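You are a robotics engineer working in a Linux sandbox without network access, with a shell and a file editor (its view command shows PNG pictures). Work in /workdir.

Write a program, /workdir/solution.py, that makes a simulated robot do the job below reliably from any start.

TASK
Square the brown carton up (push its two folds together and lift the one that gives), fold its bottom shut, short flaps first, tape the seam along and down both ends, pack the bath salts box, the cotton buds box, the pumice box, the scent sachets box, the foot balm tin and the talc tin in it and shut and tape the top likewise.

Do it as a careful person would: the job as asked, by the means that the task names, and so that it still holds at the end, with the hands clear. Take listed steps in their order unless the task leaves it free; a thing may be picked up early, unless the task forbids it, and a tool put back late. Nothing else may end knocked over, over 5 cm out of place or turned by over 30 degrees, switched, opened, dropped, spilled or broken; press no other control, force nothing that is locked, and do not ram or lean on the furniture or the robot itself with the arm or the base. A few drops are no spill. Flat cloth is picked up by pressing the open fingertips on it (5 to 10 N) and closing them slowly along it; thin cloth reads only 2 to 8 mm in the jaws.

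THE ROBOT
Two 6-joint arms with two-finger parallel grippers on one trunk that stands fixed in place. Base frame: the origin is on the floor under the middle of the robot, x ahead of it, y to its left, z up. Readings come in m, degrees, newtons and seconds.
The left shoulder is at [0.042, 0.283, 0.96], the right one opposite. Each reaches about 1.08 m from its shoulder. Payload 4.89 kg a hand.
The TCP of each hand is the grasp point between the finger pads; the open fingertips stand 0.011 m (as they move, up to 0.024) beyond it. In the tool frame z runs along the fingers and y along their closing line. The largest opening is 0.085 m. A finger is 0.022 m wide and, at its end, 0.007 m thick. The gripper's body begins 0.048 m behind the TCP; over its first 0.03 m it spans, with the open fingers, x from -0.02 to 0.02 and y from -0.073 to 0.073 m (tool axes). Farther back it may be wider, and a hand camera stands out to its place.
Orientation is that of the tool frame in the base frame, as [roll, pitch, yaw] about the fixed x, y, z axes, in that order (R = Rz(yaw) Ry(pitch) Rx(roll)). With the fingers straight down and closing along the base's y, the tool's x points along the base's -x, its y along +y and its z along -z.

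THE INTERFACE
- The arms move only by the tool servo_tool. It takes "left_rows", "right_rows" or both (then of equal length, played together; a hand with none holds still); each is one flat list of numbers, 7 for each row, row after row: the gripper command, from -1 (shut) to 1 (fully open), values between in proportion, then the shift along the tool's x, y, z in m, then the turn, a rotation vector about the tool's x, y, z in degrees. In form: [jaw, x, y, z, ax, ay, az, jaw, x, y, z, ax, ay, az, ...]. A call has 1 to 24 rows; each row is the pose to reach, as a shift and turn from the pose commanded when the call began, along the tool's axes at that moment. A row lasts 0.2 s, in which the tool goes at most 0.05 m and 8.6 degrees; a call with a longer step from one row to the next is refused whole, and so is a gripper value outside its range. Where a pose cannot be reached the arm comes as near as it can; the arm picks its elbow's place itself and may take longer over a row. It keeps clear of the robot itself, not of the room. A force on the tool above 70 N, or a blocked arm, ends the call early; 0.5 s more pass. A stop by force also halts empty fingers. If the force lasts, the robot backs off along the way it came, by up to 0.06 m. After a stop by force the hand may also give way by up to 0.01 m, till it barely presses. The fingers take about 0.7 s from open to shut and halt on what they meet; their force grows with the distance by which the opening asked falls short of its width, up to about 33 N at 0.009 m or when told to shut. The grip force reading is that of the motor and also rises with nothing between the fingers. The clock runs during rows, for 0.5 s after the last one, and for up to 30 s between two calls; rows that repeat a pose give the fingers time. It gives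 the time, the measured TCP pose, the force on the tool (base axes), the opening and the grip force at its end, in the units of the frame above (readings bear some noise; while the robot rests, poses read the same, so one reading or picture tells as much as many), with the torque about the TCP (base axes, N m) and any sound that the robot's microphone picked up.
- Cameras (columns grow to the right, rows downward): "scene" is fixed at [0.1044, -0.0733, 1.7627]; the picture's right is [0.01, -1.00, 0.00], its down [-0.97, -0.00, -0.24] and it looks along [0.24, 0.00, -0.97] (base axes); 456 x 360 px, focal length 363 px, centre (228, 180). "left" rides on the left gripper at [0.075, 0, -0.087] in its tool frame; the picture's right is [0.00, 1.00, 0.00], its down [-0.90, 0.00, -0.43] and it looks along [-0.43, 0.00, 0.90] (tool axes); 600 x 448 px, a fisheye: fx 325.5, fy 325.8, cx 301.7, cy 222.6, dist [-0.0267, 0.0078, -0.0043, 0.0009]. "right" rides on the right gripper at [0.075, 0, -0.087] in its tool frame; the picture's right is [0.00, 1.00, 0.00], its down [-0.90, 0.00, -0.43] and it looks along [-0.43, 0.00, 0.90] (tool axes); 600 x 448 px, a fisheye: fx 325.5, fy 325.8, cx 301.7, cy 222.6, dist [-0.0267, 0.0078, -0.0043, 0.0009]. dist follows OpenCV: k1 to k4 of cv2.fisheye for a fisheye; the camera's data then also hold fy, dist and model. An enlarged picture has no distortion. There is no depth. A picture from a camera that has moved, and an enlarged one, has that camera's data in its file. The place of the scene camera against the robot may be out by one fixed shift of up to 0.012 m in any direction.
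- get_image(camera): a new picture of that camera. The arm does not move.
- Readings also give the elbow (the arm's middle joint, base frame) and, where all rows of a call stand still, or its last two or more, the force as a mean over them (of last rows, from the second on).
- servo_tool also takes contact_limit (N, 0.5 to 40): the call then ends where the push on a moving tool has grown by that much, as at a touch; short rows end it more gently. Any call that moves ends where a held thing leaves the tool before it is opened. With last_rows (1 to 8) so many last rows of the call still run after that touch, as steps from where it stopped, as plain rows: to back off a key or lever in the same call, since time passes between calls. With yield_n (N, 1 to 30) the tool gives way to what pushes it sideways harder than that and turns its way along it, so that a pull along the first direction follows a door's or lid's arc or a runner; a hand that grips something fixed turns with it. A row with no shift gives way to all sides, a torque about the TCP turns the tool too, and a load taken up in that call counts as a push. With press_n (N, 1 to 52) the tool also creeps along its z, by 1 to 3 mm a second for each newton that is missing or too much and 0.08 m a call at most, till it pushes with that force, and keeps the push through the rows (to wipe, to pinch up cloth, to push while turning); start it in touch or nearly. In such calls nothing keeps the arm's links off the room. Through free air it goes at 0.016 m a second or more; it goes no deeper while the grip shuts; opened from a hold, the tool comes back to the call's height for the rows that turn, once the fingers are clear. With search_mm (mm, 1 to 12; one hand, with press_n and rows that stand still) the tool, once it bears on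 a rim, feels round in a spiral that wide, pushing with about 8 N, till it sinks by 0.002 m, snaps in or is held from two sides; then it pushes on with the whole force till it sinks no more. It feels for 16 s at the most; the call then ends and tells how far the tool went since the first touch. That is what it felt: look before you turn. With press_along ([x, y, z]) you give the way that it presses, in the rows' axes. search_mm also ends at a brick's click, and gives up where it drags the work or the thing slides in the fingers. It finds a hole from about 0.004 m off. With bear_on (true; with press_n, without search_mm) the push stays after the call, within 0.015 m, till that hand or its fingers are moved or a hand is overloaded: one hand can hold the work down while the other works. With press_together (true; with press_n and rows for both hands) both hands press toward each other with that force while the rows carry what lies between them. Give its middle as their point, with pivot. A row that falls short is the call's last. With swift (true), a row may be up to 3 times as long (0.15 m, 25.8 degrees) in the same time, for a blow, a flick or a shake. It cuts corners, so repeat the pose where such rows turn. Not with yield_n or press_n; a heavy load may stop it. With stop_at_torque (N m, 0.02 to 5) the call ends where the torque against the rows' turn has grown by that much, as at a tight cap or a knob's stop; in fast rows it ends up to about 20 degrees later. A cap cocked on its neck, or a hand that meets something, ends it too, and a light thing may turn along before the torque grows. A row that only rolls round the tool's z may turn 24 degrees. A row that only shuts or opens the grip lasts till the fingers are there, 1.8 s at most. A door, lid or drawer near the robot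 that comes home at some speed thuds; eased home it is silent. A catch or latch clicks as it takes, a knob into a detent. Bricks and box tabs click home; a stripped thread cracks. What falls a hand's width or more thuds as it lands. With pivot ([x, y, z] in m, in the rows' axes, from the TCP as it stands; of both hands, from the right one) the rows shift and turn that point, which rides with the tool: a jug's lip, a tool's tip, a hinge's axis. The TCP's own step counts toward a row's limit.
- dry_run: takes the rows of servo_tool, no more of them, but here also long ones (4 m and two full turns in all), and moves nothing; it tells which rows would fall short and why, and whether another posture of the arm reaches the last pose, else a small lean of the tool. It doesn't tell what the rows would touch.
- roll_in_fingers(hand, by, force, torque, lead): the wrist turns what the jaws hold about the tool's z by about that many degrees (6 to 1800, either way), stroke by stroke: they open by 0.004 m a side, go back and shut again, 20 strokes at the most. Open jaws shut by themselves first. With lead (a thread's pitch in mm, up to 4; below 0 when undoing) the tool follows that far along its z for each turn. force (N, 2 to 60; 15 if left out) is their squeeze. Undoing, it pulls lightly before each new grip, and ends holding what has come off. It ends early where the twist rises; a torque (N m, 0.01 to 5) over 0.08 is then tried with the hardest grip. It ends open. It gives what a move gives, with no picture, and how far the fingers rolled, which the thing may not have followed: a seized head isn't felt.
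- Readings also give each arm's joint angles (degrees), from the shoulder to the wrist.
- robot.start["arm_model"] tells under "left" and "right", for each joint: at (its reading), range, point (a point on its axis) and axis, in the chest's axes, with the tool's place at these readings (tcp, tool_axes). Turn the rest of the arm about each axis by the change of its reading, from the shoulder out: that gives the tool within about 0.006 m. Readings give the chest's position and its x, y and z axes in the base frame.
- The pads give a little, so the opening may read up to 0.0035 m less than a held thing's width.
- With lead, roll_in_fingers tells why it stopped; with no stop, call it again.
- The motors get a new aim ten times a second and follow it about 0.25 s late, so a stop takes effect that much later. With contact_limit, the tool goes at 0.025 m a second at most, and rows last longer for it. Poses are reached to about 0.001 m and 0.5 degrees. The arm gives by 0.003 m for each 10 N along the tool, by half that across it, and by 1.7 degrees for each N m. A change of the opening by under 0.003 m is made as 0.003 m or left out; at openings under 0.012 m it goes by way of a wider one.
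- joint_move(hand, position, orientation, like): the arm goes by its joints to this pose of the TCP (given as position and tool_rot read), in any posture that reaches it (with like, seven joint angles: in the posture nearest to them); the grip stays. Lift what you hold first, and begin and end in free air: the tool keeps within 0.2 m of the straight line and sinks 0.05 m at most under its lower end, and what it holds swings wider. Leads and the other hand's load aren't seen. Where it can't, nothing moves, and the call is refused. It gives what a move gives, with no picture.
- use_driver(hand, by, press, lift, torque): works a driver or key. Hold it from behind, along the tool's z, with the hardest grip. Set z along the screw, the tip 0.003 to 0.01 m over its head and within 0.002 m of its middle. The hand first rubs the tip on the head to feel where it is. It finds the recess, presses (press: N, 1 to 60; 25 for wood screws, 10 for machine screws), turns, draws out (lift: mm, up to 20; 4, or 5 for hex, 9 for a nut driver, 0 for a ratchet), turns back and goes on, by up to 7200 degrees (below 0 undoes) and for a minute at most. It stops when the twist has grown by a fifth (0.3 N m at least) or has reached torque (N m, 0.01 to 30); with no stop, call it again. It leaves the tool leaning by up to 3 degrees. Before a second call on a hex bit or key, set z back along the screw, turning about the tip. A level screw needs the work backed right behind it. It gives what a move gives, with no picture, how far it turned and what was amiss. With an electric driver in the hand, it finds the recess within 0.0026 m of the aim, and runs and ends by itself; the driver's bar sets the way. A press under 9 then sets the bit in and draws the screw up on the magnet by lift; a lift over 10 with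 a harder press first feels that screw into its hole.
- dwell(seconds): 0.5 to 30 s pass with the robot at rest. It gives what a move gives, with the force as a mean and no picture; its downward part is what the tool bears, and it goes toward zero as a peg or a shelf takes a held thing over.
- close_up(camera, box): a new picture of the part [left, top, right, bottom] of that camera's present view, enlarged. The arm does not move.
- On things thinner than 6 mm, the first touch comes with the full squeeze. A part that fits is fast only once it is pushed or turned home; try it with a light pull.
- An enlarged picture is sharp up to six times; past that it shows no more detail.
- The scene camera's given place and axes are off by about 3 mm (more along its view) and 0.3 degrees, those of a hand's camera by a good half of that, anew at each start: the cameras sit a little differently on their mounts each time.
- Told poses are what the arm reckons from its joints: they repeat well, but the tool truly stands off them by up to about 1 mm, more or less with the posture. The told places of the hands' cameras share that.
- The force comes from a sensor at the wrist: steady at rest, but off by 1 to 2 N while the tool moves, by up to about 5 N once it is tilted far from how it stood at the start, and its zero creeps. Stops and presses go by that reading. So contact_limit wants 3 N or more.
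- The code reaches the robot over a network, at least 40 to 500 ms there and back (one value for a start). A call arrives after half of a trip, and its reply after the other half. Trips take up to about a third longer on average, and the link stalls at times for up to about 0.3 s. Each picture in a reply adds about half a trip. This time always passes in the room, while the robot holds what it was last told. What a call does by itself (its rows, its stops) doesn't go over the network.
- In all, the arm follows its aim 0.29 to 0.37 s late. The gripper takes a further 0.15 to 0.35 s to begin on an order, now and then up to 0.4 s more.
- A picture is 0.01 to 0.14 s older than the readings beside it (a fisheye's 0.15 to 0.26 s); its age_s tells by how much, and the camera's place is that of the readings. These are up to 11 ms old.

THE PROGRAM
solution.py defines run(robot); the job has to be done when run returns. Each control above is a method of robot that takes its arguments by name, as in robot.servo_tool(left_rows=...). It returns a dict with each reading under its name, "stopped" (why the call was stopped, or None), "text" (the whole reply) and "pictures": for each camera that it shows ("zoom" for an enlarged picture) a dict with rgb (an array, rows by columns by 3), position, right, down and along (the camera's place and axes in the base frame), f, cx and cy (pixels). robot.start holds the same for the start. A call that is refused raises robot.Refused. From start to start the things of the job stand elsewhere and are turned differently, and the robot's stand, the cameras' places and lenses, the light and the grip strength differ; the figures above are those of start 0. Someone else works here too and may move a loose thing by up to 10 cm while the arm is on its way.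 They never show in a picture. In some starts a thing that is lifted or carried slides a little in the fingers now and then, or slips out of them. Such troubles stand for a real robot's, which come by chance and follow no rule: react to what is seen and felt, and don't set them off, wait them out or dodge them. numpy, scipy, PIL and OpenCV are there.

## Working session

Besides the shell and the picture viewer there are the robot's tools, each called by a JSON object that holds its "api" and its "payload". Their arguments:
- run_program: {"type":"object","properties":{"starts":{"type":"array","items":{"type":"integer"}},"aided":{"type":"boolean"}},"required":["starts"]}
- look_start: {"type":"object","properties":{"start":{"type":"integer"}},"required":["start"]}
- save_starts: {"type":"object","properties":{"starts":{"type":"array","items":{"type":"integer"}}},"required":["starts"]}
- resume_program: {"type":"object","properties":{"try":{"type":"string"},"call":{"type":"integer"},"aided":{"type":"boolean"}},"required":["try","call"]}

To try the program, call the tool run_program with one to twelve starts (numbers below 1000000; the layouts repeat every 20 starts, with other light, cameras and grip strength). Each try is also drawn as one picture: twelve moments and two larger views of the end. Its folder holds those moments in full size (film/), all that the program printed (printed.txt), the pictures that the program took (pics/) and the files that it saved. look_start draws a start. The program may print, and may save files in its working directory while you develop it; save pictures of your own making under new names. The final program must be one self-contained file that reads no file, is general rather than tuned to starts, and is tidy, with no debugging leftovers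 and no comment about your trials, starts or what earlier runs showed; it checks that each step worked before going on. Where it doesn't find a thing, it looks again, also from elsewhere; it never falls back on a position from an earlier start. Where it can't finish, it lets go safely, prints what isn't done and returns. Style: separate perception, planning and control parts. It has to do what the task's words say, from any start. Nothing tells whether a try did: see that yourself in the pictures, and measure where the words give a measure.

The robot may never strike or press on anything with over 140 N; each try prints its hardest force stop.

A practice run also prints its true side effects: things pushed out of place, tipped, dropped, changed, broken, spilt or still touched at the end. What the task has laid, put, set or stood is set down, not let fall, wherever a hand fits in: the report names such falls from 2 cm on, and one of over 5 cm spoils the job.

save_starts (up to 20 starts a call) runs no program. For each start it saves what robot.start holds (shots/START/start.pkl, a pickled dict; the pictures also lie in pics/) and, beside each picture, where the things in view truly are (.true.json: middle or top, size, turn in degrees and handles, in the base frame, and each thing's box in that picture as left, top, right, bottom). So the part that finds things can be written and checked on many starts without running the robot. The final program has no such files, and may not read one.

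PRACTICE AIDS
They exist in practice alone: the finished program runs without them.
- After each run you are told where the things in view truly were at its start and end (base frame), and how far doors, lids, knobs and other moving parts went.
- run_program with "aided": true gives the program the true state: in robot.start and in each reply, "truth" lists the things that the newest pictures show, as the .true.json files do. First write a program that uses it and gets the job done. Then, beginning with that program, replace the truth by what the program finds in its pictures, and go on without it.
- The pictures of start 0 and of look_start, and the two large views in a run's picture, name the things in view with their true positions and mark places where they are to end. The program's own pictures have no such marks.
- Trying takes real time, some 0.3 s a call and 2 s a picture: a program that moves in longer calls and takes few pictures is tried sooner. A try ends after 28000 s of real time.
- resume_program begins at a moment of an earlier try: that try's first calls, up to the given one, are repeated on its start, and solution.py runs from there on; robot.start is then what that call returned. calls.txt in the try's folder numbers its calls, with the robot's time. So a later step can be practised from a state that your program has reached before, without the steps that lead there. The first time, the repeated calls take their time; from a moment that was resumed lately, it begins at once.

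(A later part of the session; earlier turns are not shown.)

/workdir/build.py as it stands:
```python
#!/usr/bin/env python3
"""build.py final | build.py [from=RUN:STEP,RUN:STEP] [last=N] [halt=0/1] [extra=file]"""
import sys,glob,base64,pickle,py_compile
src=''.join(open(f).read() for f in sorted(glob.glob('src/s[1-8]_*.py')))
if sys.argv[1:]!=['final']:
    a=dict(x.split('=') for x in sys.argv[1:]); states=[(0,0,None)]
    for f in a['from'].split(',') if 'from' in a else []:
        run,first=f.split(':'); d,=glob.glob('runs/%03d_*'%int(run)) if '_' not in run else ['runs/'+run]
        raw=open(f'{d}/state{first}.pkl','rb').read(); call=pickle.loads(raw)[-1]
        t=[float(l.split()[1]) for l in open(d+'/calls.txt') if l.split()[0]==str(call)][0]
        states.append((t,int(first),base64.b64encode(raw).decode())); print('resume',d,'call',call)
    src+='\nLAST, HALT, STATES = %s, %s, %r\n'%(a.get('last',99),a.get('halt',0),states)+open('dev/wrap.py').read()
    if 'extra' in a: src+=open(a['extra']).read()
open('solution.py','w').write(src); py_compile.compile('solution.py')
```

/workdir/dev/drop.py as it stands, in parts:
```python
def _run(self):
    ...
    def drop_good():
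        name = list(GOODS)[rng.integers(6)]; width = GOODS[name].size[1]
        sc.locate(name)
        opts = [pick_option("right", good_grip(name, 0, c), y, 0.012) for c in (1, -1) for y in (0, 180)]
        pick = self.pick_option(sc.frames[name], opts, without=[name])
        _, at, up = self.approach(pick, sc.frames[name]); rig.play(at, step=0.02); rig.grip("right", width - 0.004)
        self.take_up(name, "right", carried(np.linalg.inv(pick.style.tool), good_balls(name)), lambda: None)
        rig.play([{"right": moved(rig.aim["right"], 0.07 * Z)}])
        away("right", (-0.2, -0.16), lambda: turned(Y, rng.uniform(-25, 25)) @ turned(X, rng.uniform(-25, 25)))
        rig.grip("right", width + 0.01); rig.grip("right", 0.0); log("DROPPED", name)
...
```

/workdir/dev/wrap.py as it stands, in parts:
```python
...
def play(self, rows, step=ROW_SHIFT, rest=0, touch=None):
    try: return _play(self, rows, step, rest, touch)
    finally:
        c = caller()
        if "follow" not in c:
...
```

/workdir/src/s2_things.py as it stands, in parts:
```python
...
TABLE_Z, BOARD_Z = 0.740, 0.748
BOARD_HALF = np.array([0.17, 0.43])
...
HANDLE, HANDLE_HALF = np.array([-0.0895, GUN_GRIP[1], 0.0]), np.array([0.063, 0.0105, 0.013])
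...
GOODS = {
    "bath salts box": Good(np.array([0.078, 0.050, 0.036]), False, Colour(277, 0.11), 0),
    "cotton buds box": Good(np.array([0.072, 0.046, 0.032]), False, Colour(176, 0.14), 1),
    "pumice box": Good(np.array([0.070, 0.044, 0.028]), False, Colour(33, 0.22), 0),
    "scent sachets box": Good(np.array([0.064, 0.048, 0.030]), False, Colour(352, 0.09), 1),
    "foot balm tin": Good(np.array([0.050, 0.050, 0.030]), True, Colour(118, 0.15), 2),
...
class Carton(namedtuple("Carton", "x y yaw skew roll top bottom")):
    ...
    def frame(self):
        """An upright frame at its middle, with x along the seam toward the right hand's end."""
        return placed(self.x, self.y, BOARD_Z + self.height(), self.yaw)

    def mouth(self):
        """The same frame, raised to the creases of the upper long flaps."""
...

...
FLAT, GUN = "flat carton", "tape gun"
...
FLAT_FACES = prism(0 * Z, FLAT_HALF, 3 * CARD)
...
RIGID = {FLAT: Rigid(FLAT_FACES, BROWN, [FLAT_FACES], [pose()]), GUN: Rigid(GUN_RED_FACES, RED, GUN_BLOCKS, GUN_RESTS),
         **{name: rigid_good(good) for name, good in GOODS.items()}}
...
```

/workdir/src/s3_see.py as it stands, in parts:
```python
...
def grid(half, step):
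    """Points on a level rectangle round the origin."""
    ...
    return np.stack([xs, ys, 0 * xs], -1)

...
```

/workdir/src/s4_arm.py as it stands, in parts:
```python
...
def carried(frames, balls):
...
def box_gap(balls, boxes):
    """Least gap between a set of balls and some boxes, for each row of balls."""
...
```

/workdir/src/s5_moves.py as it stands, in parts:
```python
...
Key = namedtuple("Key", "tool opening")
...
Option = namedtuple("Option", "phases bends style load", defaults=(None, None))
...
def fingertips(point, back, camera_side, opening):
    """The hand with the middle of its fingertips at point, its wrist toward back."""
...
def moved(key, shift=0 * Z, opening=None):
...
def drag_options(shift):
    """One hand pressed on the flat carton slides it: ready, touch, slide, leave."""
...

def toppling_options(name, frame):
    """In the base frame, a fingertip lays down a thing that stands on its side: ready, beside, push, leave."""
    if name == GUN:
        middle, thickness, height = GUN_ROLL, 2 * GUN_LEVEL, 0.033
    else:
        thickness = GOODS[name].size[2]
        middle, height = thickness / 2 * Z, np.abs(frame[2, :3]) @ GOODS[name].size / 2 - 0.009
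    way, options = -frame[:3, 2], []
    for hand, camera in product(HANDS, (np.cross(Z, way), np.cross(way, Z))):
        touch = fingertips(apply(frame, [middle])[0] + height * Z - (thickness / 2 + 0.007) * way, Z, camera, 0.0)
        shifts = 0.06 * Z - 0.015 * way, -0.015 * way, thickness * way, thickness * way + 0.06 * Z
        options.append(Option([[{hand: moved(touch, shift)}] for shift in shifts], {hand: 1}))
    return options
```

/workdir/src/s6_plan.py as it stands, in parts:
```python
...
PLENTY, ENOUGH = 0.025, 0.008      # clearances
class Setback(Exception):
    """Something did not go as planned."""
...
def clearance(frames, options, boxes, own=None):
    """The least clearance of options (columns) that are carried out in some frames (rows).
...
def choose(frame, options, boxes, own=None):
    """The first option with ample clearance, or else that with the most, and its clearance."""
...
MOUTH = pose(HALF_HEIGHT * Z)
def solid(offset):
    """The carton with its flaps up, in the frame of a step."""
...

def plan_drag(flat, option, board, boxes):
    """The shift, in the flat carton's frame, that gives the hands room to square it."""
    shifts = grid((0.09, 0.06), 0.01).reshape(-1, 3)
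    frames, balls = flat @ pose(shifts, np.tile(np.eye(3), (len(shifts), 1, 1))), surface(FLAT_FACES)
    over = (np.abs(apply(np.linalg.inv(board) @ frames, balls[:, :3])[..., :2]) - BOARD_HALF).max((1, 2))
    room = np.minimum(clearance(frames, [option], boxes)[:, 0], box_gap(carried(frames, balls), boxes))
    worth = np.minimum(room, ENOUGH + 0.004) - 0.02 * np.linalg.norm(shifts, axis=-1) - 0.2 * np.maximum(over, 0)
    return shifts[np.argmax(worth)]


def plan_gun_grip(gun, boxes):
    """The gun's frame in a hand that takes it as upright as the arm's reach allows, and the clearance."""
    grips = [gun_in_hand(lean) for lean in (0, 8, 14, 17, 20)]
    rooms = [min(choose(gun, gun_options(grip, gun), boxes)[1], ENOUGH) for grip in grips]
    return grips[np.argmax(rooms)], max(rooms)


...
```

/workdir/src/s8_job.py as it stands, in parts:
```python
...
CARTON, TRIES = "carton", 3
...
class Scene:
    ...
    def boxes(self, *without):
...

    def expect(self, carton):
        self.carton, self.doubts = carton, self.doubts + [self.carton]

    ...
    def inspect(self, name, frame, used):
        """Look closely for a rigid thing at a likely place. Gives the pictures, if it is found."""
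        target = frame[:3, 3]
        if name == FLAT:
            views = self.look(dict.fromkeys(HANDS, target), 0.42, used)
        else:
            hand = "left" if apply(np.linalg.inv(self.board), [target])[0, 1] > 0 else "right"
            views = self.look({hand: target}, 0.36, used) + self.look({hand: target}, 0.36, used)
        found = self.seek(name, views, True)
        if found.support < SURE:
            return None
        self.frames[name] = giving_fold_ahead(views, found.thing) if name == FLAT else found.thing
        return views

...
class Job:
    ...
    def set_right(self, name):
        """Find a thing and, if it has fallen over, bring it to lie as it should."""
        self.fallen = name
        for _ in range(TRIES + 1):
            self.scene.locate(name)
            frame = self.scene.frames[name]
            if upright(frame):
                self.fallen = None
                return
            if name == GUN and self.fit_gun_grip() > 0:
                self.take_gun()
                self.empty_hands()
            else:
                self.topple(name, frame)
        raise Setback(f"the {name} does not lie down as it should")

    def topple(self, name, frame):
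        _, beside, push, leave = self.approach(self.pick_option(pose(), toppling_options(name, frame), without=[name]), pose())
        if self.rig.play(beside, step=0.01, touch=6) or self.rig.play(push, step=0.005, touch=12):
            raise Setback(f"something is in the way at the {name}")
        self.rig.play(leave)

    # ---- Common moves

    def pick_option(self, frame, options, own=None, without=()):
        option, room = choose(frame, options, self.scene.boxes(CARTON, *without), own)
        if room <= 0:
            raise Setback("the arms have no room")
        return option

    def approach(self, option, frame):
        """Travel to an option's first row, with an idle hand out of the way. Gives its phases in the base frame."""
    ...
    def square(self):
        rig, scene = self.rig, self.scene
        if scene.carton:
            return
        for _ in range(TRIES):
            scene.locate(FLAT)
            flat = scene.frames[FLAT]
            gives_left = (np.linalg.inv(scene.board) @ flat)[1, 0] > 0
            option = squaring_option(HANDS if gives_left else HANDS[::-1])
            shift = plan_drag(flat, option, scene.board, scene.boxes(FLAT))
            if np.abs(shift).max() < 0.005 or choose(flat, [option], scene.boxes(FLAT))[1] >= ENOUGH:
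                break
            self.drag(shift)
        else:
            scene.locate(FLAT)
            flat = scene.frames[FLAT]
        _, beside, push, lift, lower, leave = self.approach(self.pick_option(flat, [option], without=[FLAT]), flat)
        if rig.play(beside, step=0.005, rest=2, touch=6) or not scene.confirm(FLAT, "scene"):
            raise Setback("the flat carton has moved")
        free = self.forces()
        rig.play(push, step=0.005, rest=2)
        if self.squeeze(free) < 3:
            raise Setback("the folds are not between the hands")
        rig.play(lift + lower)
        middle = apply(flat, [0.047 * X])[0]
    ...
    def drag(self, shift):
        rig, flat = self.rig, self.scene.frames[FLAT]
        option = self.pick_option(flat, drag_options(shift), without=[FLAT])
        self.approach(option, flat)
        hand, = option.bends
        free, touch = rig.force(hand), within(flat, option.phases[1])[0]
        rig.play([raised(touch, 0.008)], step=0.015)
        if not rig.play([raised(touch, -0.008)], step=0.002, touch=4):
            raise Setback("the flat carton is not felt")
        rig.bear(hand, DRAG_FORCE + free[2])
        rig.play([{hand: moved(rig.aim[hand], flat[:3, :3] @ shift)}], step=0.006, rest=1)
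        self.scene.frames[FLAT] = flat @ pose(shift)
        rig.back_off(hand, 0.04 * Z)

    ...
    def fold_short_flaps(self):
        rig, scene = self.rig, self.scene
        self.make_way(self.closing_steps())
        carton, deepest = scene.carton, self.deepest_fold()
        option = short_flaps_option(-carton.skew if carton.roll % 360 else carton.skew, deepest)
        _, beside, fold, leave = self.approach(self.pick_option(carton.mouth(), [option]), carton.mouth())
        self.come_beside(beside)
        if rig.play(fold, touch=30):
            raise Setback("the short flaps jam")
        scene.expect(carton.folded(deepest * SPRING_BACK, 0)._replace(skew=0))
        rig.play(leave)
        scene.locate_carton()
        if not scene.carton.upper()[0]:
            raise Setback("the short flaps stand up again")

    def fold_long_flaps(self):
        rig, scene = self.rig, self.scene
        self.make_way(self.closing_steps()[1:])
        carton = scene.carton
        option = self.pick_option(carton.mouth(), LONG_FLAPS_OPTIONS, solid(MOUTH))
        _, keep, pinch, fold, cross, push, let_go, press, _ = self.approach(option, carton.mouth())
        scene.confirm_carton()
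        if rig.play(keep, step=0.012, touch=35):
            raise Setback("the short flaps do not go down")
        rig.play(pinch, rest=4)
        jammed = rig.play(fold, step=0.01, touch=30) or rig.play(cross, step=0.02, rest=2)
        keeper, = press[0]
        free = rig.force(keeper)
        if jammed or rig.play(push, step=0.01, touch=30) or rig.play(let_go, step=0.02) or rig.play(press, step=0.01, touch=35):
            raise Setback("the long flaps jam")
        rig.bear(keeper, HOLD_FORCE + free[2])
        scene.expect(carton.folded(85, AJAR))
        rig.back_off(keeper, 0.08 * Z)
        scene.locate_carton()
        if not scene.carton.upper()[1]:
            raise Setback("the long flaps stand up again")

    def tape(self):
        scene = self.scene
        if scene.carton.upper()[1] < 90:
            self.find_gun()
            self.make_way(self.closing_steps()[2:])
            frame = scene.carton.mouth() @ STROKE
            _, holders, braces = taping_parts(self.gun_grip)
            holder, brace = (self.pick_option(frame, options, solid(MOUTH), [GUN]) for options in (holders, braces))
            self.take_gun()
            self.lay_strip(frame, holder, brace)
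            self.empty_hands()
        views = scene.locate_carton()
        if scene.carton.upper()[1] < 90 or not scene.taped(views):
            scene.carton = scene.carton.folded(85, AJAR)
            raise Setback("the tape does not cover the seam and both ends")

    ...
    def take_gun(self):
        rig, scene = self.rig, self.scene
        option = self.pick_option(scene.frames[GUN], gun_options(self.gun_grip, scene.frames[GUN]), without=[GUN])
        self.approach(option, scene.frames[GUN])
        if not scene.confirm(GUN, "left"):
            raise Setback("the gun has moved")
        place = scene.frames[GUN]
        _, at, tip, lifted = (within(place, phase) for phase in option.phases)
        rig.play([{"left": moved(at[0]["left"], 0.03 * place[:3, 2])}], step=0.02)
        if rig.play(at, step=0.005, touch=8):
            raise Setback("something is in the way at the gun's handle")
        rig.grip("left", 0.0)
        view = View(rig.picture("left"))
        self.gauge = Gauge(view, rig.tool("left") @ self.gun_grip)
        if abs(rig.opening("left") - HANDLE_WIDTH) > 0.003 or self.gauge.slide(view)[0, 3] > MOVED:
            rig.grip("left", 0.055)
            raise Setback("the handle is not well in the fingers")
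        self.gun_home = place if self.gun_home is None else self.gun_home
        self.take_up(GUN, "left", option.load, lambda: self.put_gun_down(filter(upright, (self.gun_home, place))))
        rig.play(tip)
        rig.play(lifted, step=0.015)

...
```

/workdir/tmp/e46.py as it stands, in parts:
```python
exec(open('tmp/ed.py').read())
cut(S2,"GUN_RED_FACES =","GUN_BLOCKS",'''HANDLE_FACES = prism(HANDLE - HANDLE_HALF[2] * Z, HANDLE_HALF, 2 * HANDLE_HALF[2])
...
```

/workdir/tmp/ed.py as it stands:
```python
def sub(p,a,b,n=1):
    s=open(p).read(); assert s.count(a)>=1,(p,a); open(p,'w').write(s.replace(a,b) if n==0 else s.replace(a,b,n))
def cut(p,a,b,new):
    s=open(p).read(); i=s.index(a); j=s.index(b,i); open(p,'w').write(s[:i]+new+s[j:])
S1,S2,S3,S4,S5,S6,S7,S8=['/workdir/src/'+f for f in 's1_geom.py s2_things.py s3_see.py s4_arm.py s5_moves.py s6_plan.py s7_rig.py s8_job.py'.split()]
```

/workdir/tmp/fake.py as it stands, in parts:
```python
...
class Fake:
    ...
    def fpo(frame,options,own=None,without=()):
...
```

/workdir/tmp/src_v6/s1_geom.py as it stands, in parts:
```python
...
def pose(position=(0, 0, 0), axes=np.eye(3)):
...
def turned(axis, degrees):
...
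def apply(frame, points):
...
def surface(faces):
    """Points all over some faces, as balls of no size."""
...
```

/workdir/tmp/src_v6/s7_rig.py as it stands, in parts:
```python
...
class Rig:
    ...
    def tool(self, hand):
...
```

```bash
cd /workdir && cp -r src tmp/src_v7 && python3 - <<'E'
exec(open('tmp/ed.py').read())
s=open(S5).read(); i=s.index('def toppling_options')
open(S5,'w').write(s[:i]+'''def tipping(name, frame, angle):
    """The move, in the base frame, that tips a thing which stands on its side over the edge of its underside."""
    way = -frame[:3, 2]
    edge = (frame[:3, 3] + way * RIGID[name].rests[0][2, 3]) * (X + Y) + BOARD_Z * Z
    return pose(edge) @ turned(np.cross(Z, way), angle) @ pose(-edge)


def tipping_options(name, frame, hand, shift=0 * Z):
    """In the base frame, a hand pinches such a thing and slides it while it tips it past its balance:
    ready, round it, pinch, tip, let go, leave.
    """
    width = 2 * HANDLE_HALF[2] if name == GUN else GOODS[name].size[2]
    point = apply(frame, [HANDLE])[0] - 0.008 * Z if name == GUN else apply(frame, [width / 2 * Z])[0]
    options = []
    for bend, camera in product((1, -1), (1, -1)):
        pinch = fingertips(point, Z, camera * np.cross(Z, frame[:3, 2]), width - 0.004)
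        wide = moved(pinch, opening=width + 0.025)
        tip = [Key(pose(share * shift) @ tipping(name, frame, 48 * share) @ pinch.tool, pinch.opening) for share in np.linspace(0, 1, 9)]
        loose = moved(tip[-1], opening=width + 0.012)
        phases = [moved(wide, 0.08 * Z)], [wide], [pinch], tip, [loose], [moved(loose, -0.07 * loose.tool[:3, 2])]
        options.append(Option([[{hand: key} for key in phase] for phase in phases], {hand: bend}))
    return options

''')
cut(S6,'def plan_drag','def plan_gun_grip','''def plan_slide(frame, faces, options, board, boxes):
    """The shift, in a frame, that brings some faces clear of other things and gives one of some options room."""
    shifts = grid((0.09, 0.06), 0.01).reshape(-1, 3)
    frames, balls = frame @ pose(shifts, np.tile(np.eye(3), (len(shifts), 1, 1))), surface(faces)
    over = (np.abs(apply(np.linalg.inv(board) @ frames, balls[:, :3])[..., :2]) - BOARD_HALF).max((1, 2))
    room = np.minimum(clearance(frames, options, boxes).max(-1), box_gap(carried(frames, balls), boxes))
    worth = np.minimum(room, ENOUGH + 0.004) - 0.02 * np.linalg.norm(shifts, axis=-1) - 0.2 * np.maximum(over, 0)
    return shifts[np.argmax(worth)]


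''')
sub(S8,'plan_drag(flat, option, scene.board, scene.boxes(FLAT))','plan_slide(flat, FLAT_FACES, [option], scene.board, scene.boxes(FLAT))')
cut(S8,'    def topple(self','    # ---- Common moves','''    def tip_over(self, name, frame):
        rig, scene, hand = self.rig, self.scene, self.scene.nearer_hand(frame)
        landed = apply(tipping(name, frame, 90) @ frame, np.concatenate(RIGID[name].blocks))
        shift = plan_slide(pose(), landed, tipping_options(name, frame, hand), scene.board, scene.boxes(name))
        option = self.pick_option(pose(), tipping_options(name, frame, hand, shift), name)
        _, beside, pinch, tip, let_go, leave = self.approach(option, pose())
        if rig.play(beside, step=0.01, touch=6) or rig.play(pinch, rest=4) or rig.play(tip, step=0.01, touch=20):
            raise Setback(f"something is in the way at the {name}")
        rig.play(let_go, rest=3)
        rig.play(leave, step=0.01)

''')
sub(S8,'self.topple(name, frame)','self.tip_over(name, frame)')
cut(S8,'    def pick_option(self','        if room <= 0:','''    def pick_option(self, frame, options, *handled, own=None):
        """The best option, given that the hands may come near the things that are handled."""
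        option, room = choose(frame, options, self.scene.boxes(*handled), own)
''')
sub(S8,'self.pick_option(flat, [option], without=[FLAT])','self.pick_option(flat, [option], FLAT)')
sub(S8,'self.pick_option(flat, drag_options(shift), without=[FLAT])','self.pick_option(flat, drag_options(shift), FLAT)')
sub(S8,'self.pick_option(carton.mouth(), [option])','self.pick_option(carton.mouth(), [option], CARTON)')
sub(S8,'LONG_FLAPS_OPTIONS, solid(MOUTH))','LONG_FLAPS_OPTIONS, CARTON, own=solid(MOUTH))')
sub(S8,'options, solid(MOUTH), [GUN])','options, CARTON, GUN, own=solid(MOUTH))')
sub(S8,'scene.frames[GUN]), without=[GUN])','scene.frames[GUN]), GUN)')
sub(S8,'''            hand = "left" if apply(np.linalg.inv(self.board), [target])[0, 1] > 0 else "right"
''','''            hand = self.nearer_hand(frame)
''')
sub(S8,'''    def expect(self, carton):''','''    def nearer_hand(self, frame):
        return "left" if (np.linalg.inv(self.board) @ frame)[1, 3] > 0 else "right"

    def expect(self, carton):''')
sub('dev/drop.py','opts, without=[name])','opts, name)')
E
grep -n "pick_option\|topple\|plan_drag" src/s8_job.py dev/*.py fk.sh tmp/fk*.py 2>/dev/null; cat fk.sh; ./build.py && time ./fk.sh "0 1 2 3 4 5 6 7 8 9" "10 11 12 13 14 15 16 17 18 19"
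```

```text
src/s8_job.py:252:        option = self.pick_option(pose(), tipping_options(name, frame, hand, shift), name)
src/s8_job.py:261:    def pick_option(self, frame, options, *handled, own=None):
src/s8_job.py:360:        _, beside, push, lift, lower, leave = self.approach(self.pick_option(flat, [option], FLAT), flat)
src/s8_job.py:380:        option = self.pick_option(flat, drag_options(shift), FLAT)
src/s8_job.py:438:        _, beside, fold, leave = self.approach(self.pick_option(carton.mouth(), [option], CARTON), carton.mouth())
src/s8_job.py:452:        option = self.pick_option(carton.mouth(), LONG_FLAPS_OPTIONS, CARTON, own=solid(MOUTH))
src/s8_job.py:477:            holder, brace = (self.pick_option(frame, options, CARTON, GUN, own=solid(MOUTH)) for options in (holders, braces))
src/s8_job.py:496:        option = self.pick_option(scene.frames[GUN], gun_options(self.gun_grip, scene.frames[GUN]), GUN)
dev/drop.py:27:        opts = [pick_option("right", good_grip(name, 0, c), y, 0.012) for c in (1, -1) for y in (0, 180)]
dev/drop.py:28:        pick = self.pick_option(sc.frames[name], opts, name)
#!/bin/bash
export OMP_NUM_THREADS=1 OPENBLAS_NUM_THREADS=1
timeout 570 python3 tmp/fake.py $1 > tmp/f1.txt 2>&1 &  timeout 570 python3 tmp/fake.py $2 > tmp/f2.txt 2>&1; wait
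cat tmp/f1.txt tmp/f2.txt | grep -v "room 2[0-9]\|room 1[0-9]\|^  File\|^    [a-z~^]\| drag \[" | cut -c1-170 | head -${3:-100}
start 0
Traceback (most recent call last):
AttributeError: 'str' object has no attribute 'frame'
start 10
Traceback (most recent call last):
AttributeError: 'str' object has no attribute 'frame'
real	0m2.198s
user	0m3.349s
sys	0m0.256s
```

```bash
cd /workdir && grep -n "pick_option\|drag" tmp/fake.py dev/wrap.py build.py
```

```text
tmp/fake.py:55:    drag=job.drag
tmp/fake.py:56:    def fdrag(s): say('drag',s); drag(s)
tmp/fake.py:57:    job.drag=fdrag
tmp/fake.py:58:    po=job.pick_option
tmp/fake.py:61:    job.pick_option=fpo
```

```bash
cd /workdir && sed -n 58,61p tmp/fake.py
```

```text
    po=job.pick_option
    def fpo(frame,options,own=None,without=()):
        o,r=choose(frame,options,sc.boxes(CARTON,*without),own); say(sys._getframe(1).f_code.co_name,'room %.0f'%(r*1e3),options.index(o) if len(options)==1 else [i for i,x in enumerate(options) if x is o],o.bends); return po(frame,options,own,without)
    job.pick_option=fpo
```

```bash
cd /workdir && python3 - <<'E'
exec(open('tmp/ed.py').read())
sub('tmp/fake.py','def fpo(frame,options,own=None,without=()):','def fpo(frame,options,*without,own=None):')
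sub('tmp/fake.py','sc.boxes(CARTON,*without),own); say','sc.boxes(*without),own); say')
sub('tmp/fake.py','po(frame,options,own,without)','po(frame,options,*without,own=own)')
E
time ./fk.sh "0 1 2 3 4 5 6 7 8 9" "10 11 12 13 14 15 16 17 18 19"
```

```text
start 0
    422   55 pack pumice box ['left'] room 6 lean 36
0 sim 772 s, 257 calls, cpu 67 s; gun lean 0
start 1
1 sim 852 s, 285 calls, cpu 89 s; gun lean 0
start 2
2 sim 791 s, 257 calls, cpu 43 s; gun lean 0
start 3
    322   41 carry roll 360 to -30 80 -80 [[-75, 38, 1, 1], [-45, 38, 1, 1]] room 9
3 sim 815 s, 272 calls, cpu 67 s; gun lean 0
start 4
4 sim 825 s, 268 calls, cpu 78 s; gun lean 0
start 5
    416   53 pack pumice box ['right'] room 4 lean 36
    451   54 pack scent sachets box ['right'] room 4 lean -24
5 sim 781 s, 264 calls, cpu 76 s; gun lean 0
start 6
6 sim 846 s, 274 calls, cpu 59 s; gun lean 0
start 7
     85    4 carry roll -180 to -30 -120 -60 [[60, 28, 1, 1], [90, 38, 1, -1]] room 4
    376   31 carry roll -360 to -30 -80 -60 [[60, 38, 1, 1], [60, 28, 1, 1]] room 8
    550   46 pack cotton buds box ['right'] room 6 lean -24
7 sim 890 s, 294 calls, cpu 69 s; gun lean 14
start 8
start 10
    657   43 <genexpr> room 9 [124] {'left': -1, 'right': 1}
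10 sim 778 s, 254 calls, cpu 46 s; gun lean 0
start 11
    344   53 pack cotton buds box ['right'] room 7 lean 24
    382   57 pack pumice box ['left'] room 4 lean -36
11 sim 770 s, 255 calls, cpu 69 s; gun lean 0
start 12
    616   60 pack cotton buds box ['right'] room 2 lean -24
12 sim 872 s, 289 calls, cpu 82 s; gun lean 0
start 13
    217   22 take_gun room 6 [0] {'left': 1}
    378   54 pack bath salts box ['right'] room 7 lean 24
    457   58 pack pumice box ['right'] room 9 lean 36
    700   71 take_gun room 6 [0] {'left': 1}
13 sim 830 s, 278 calls, cpu 79 s; gun lean 0
start 14
14 sim 790 s, 259 calls, cpu 57 s; gun lean 0
start 15
15 sim 803 s, 263 calls, cpu 61 s; gun lean 0
start 16
16 sim 796 s, 263 calls, cpu 74 s; gun lean 0
start 17
    461   51 pack scent sachets box ['left'] room 7 lean -24
17 sim 775 s, 257 calls, cpu 58 s; gun lean 0
start 18
real	9m30.024s
user	18m2.969s
sys	0m7.911s
```

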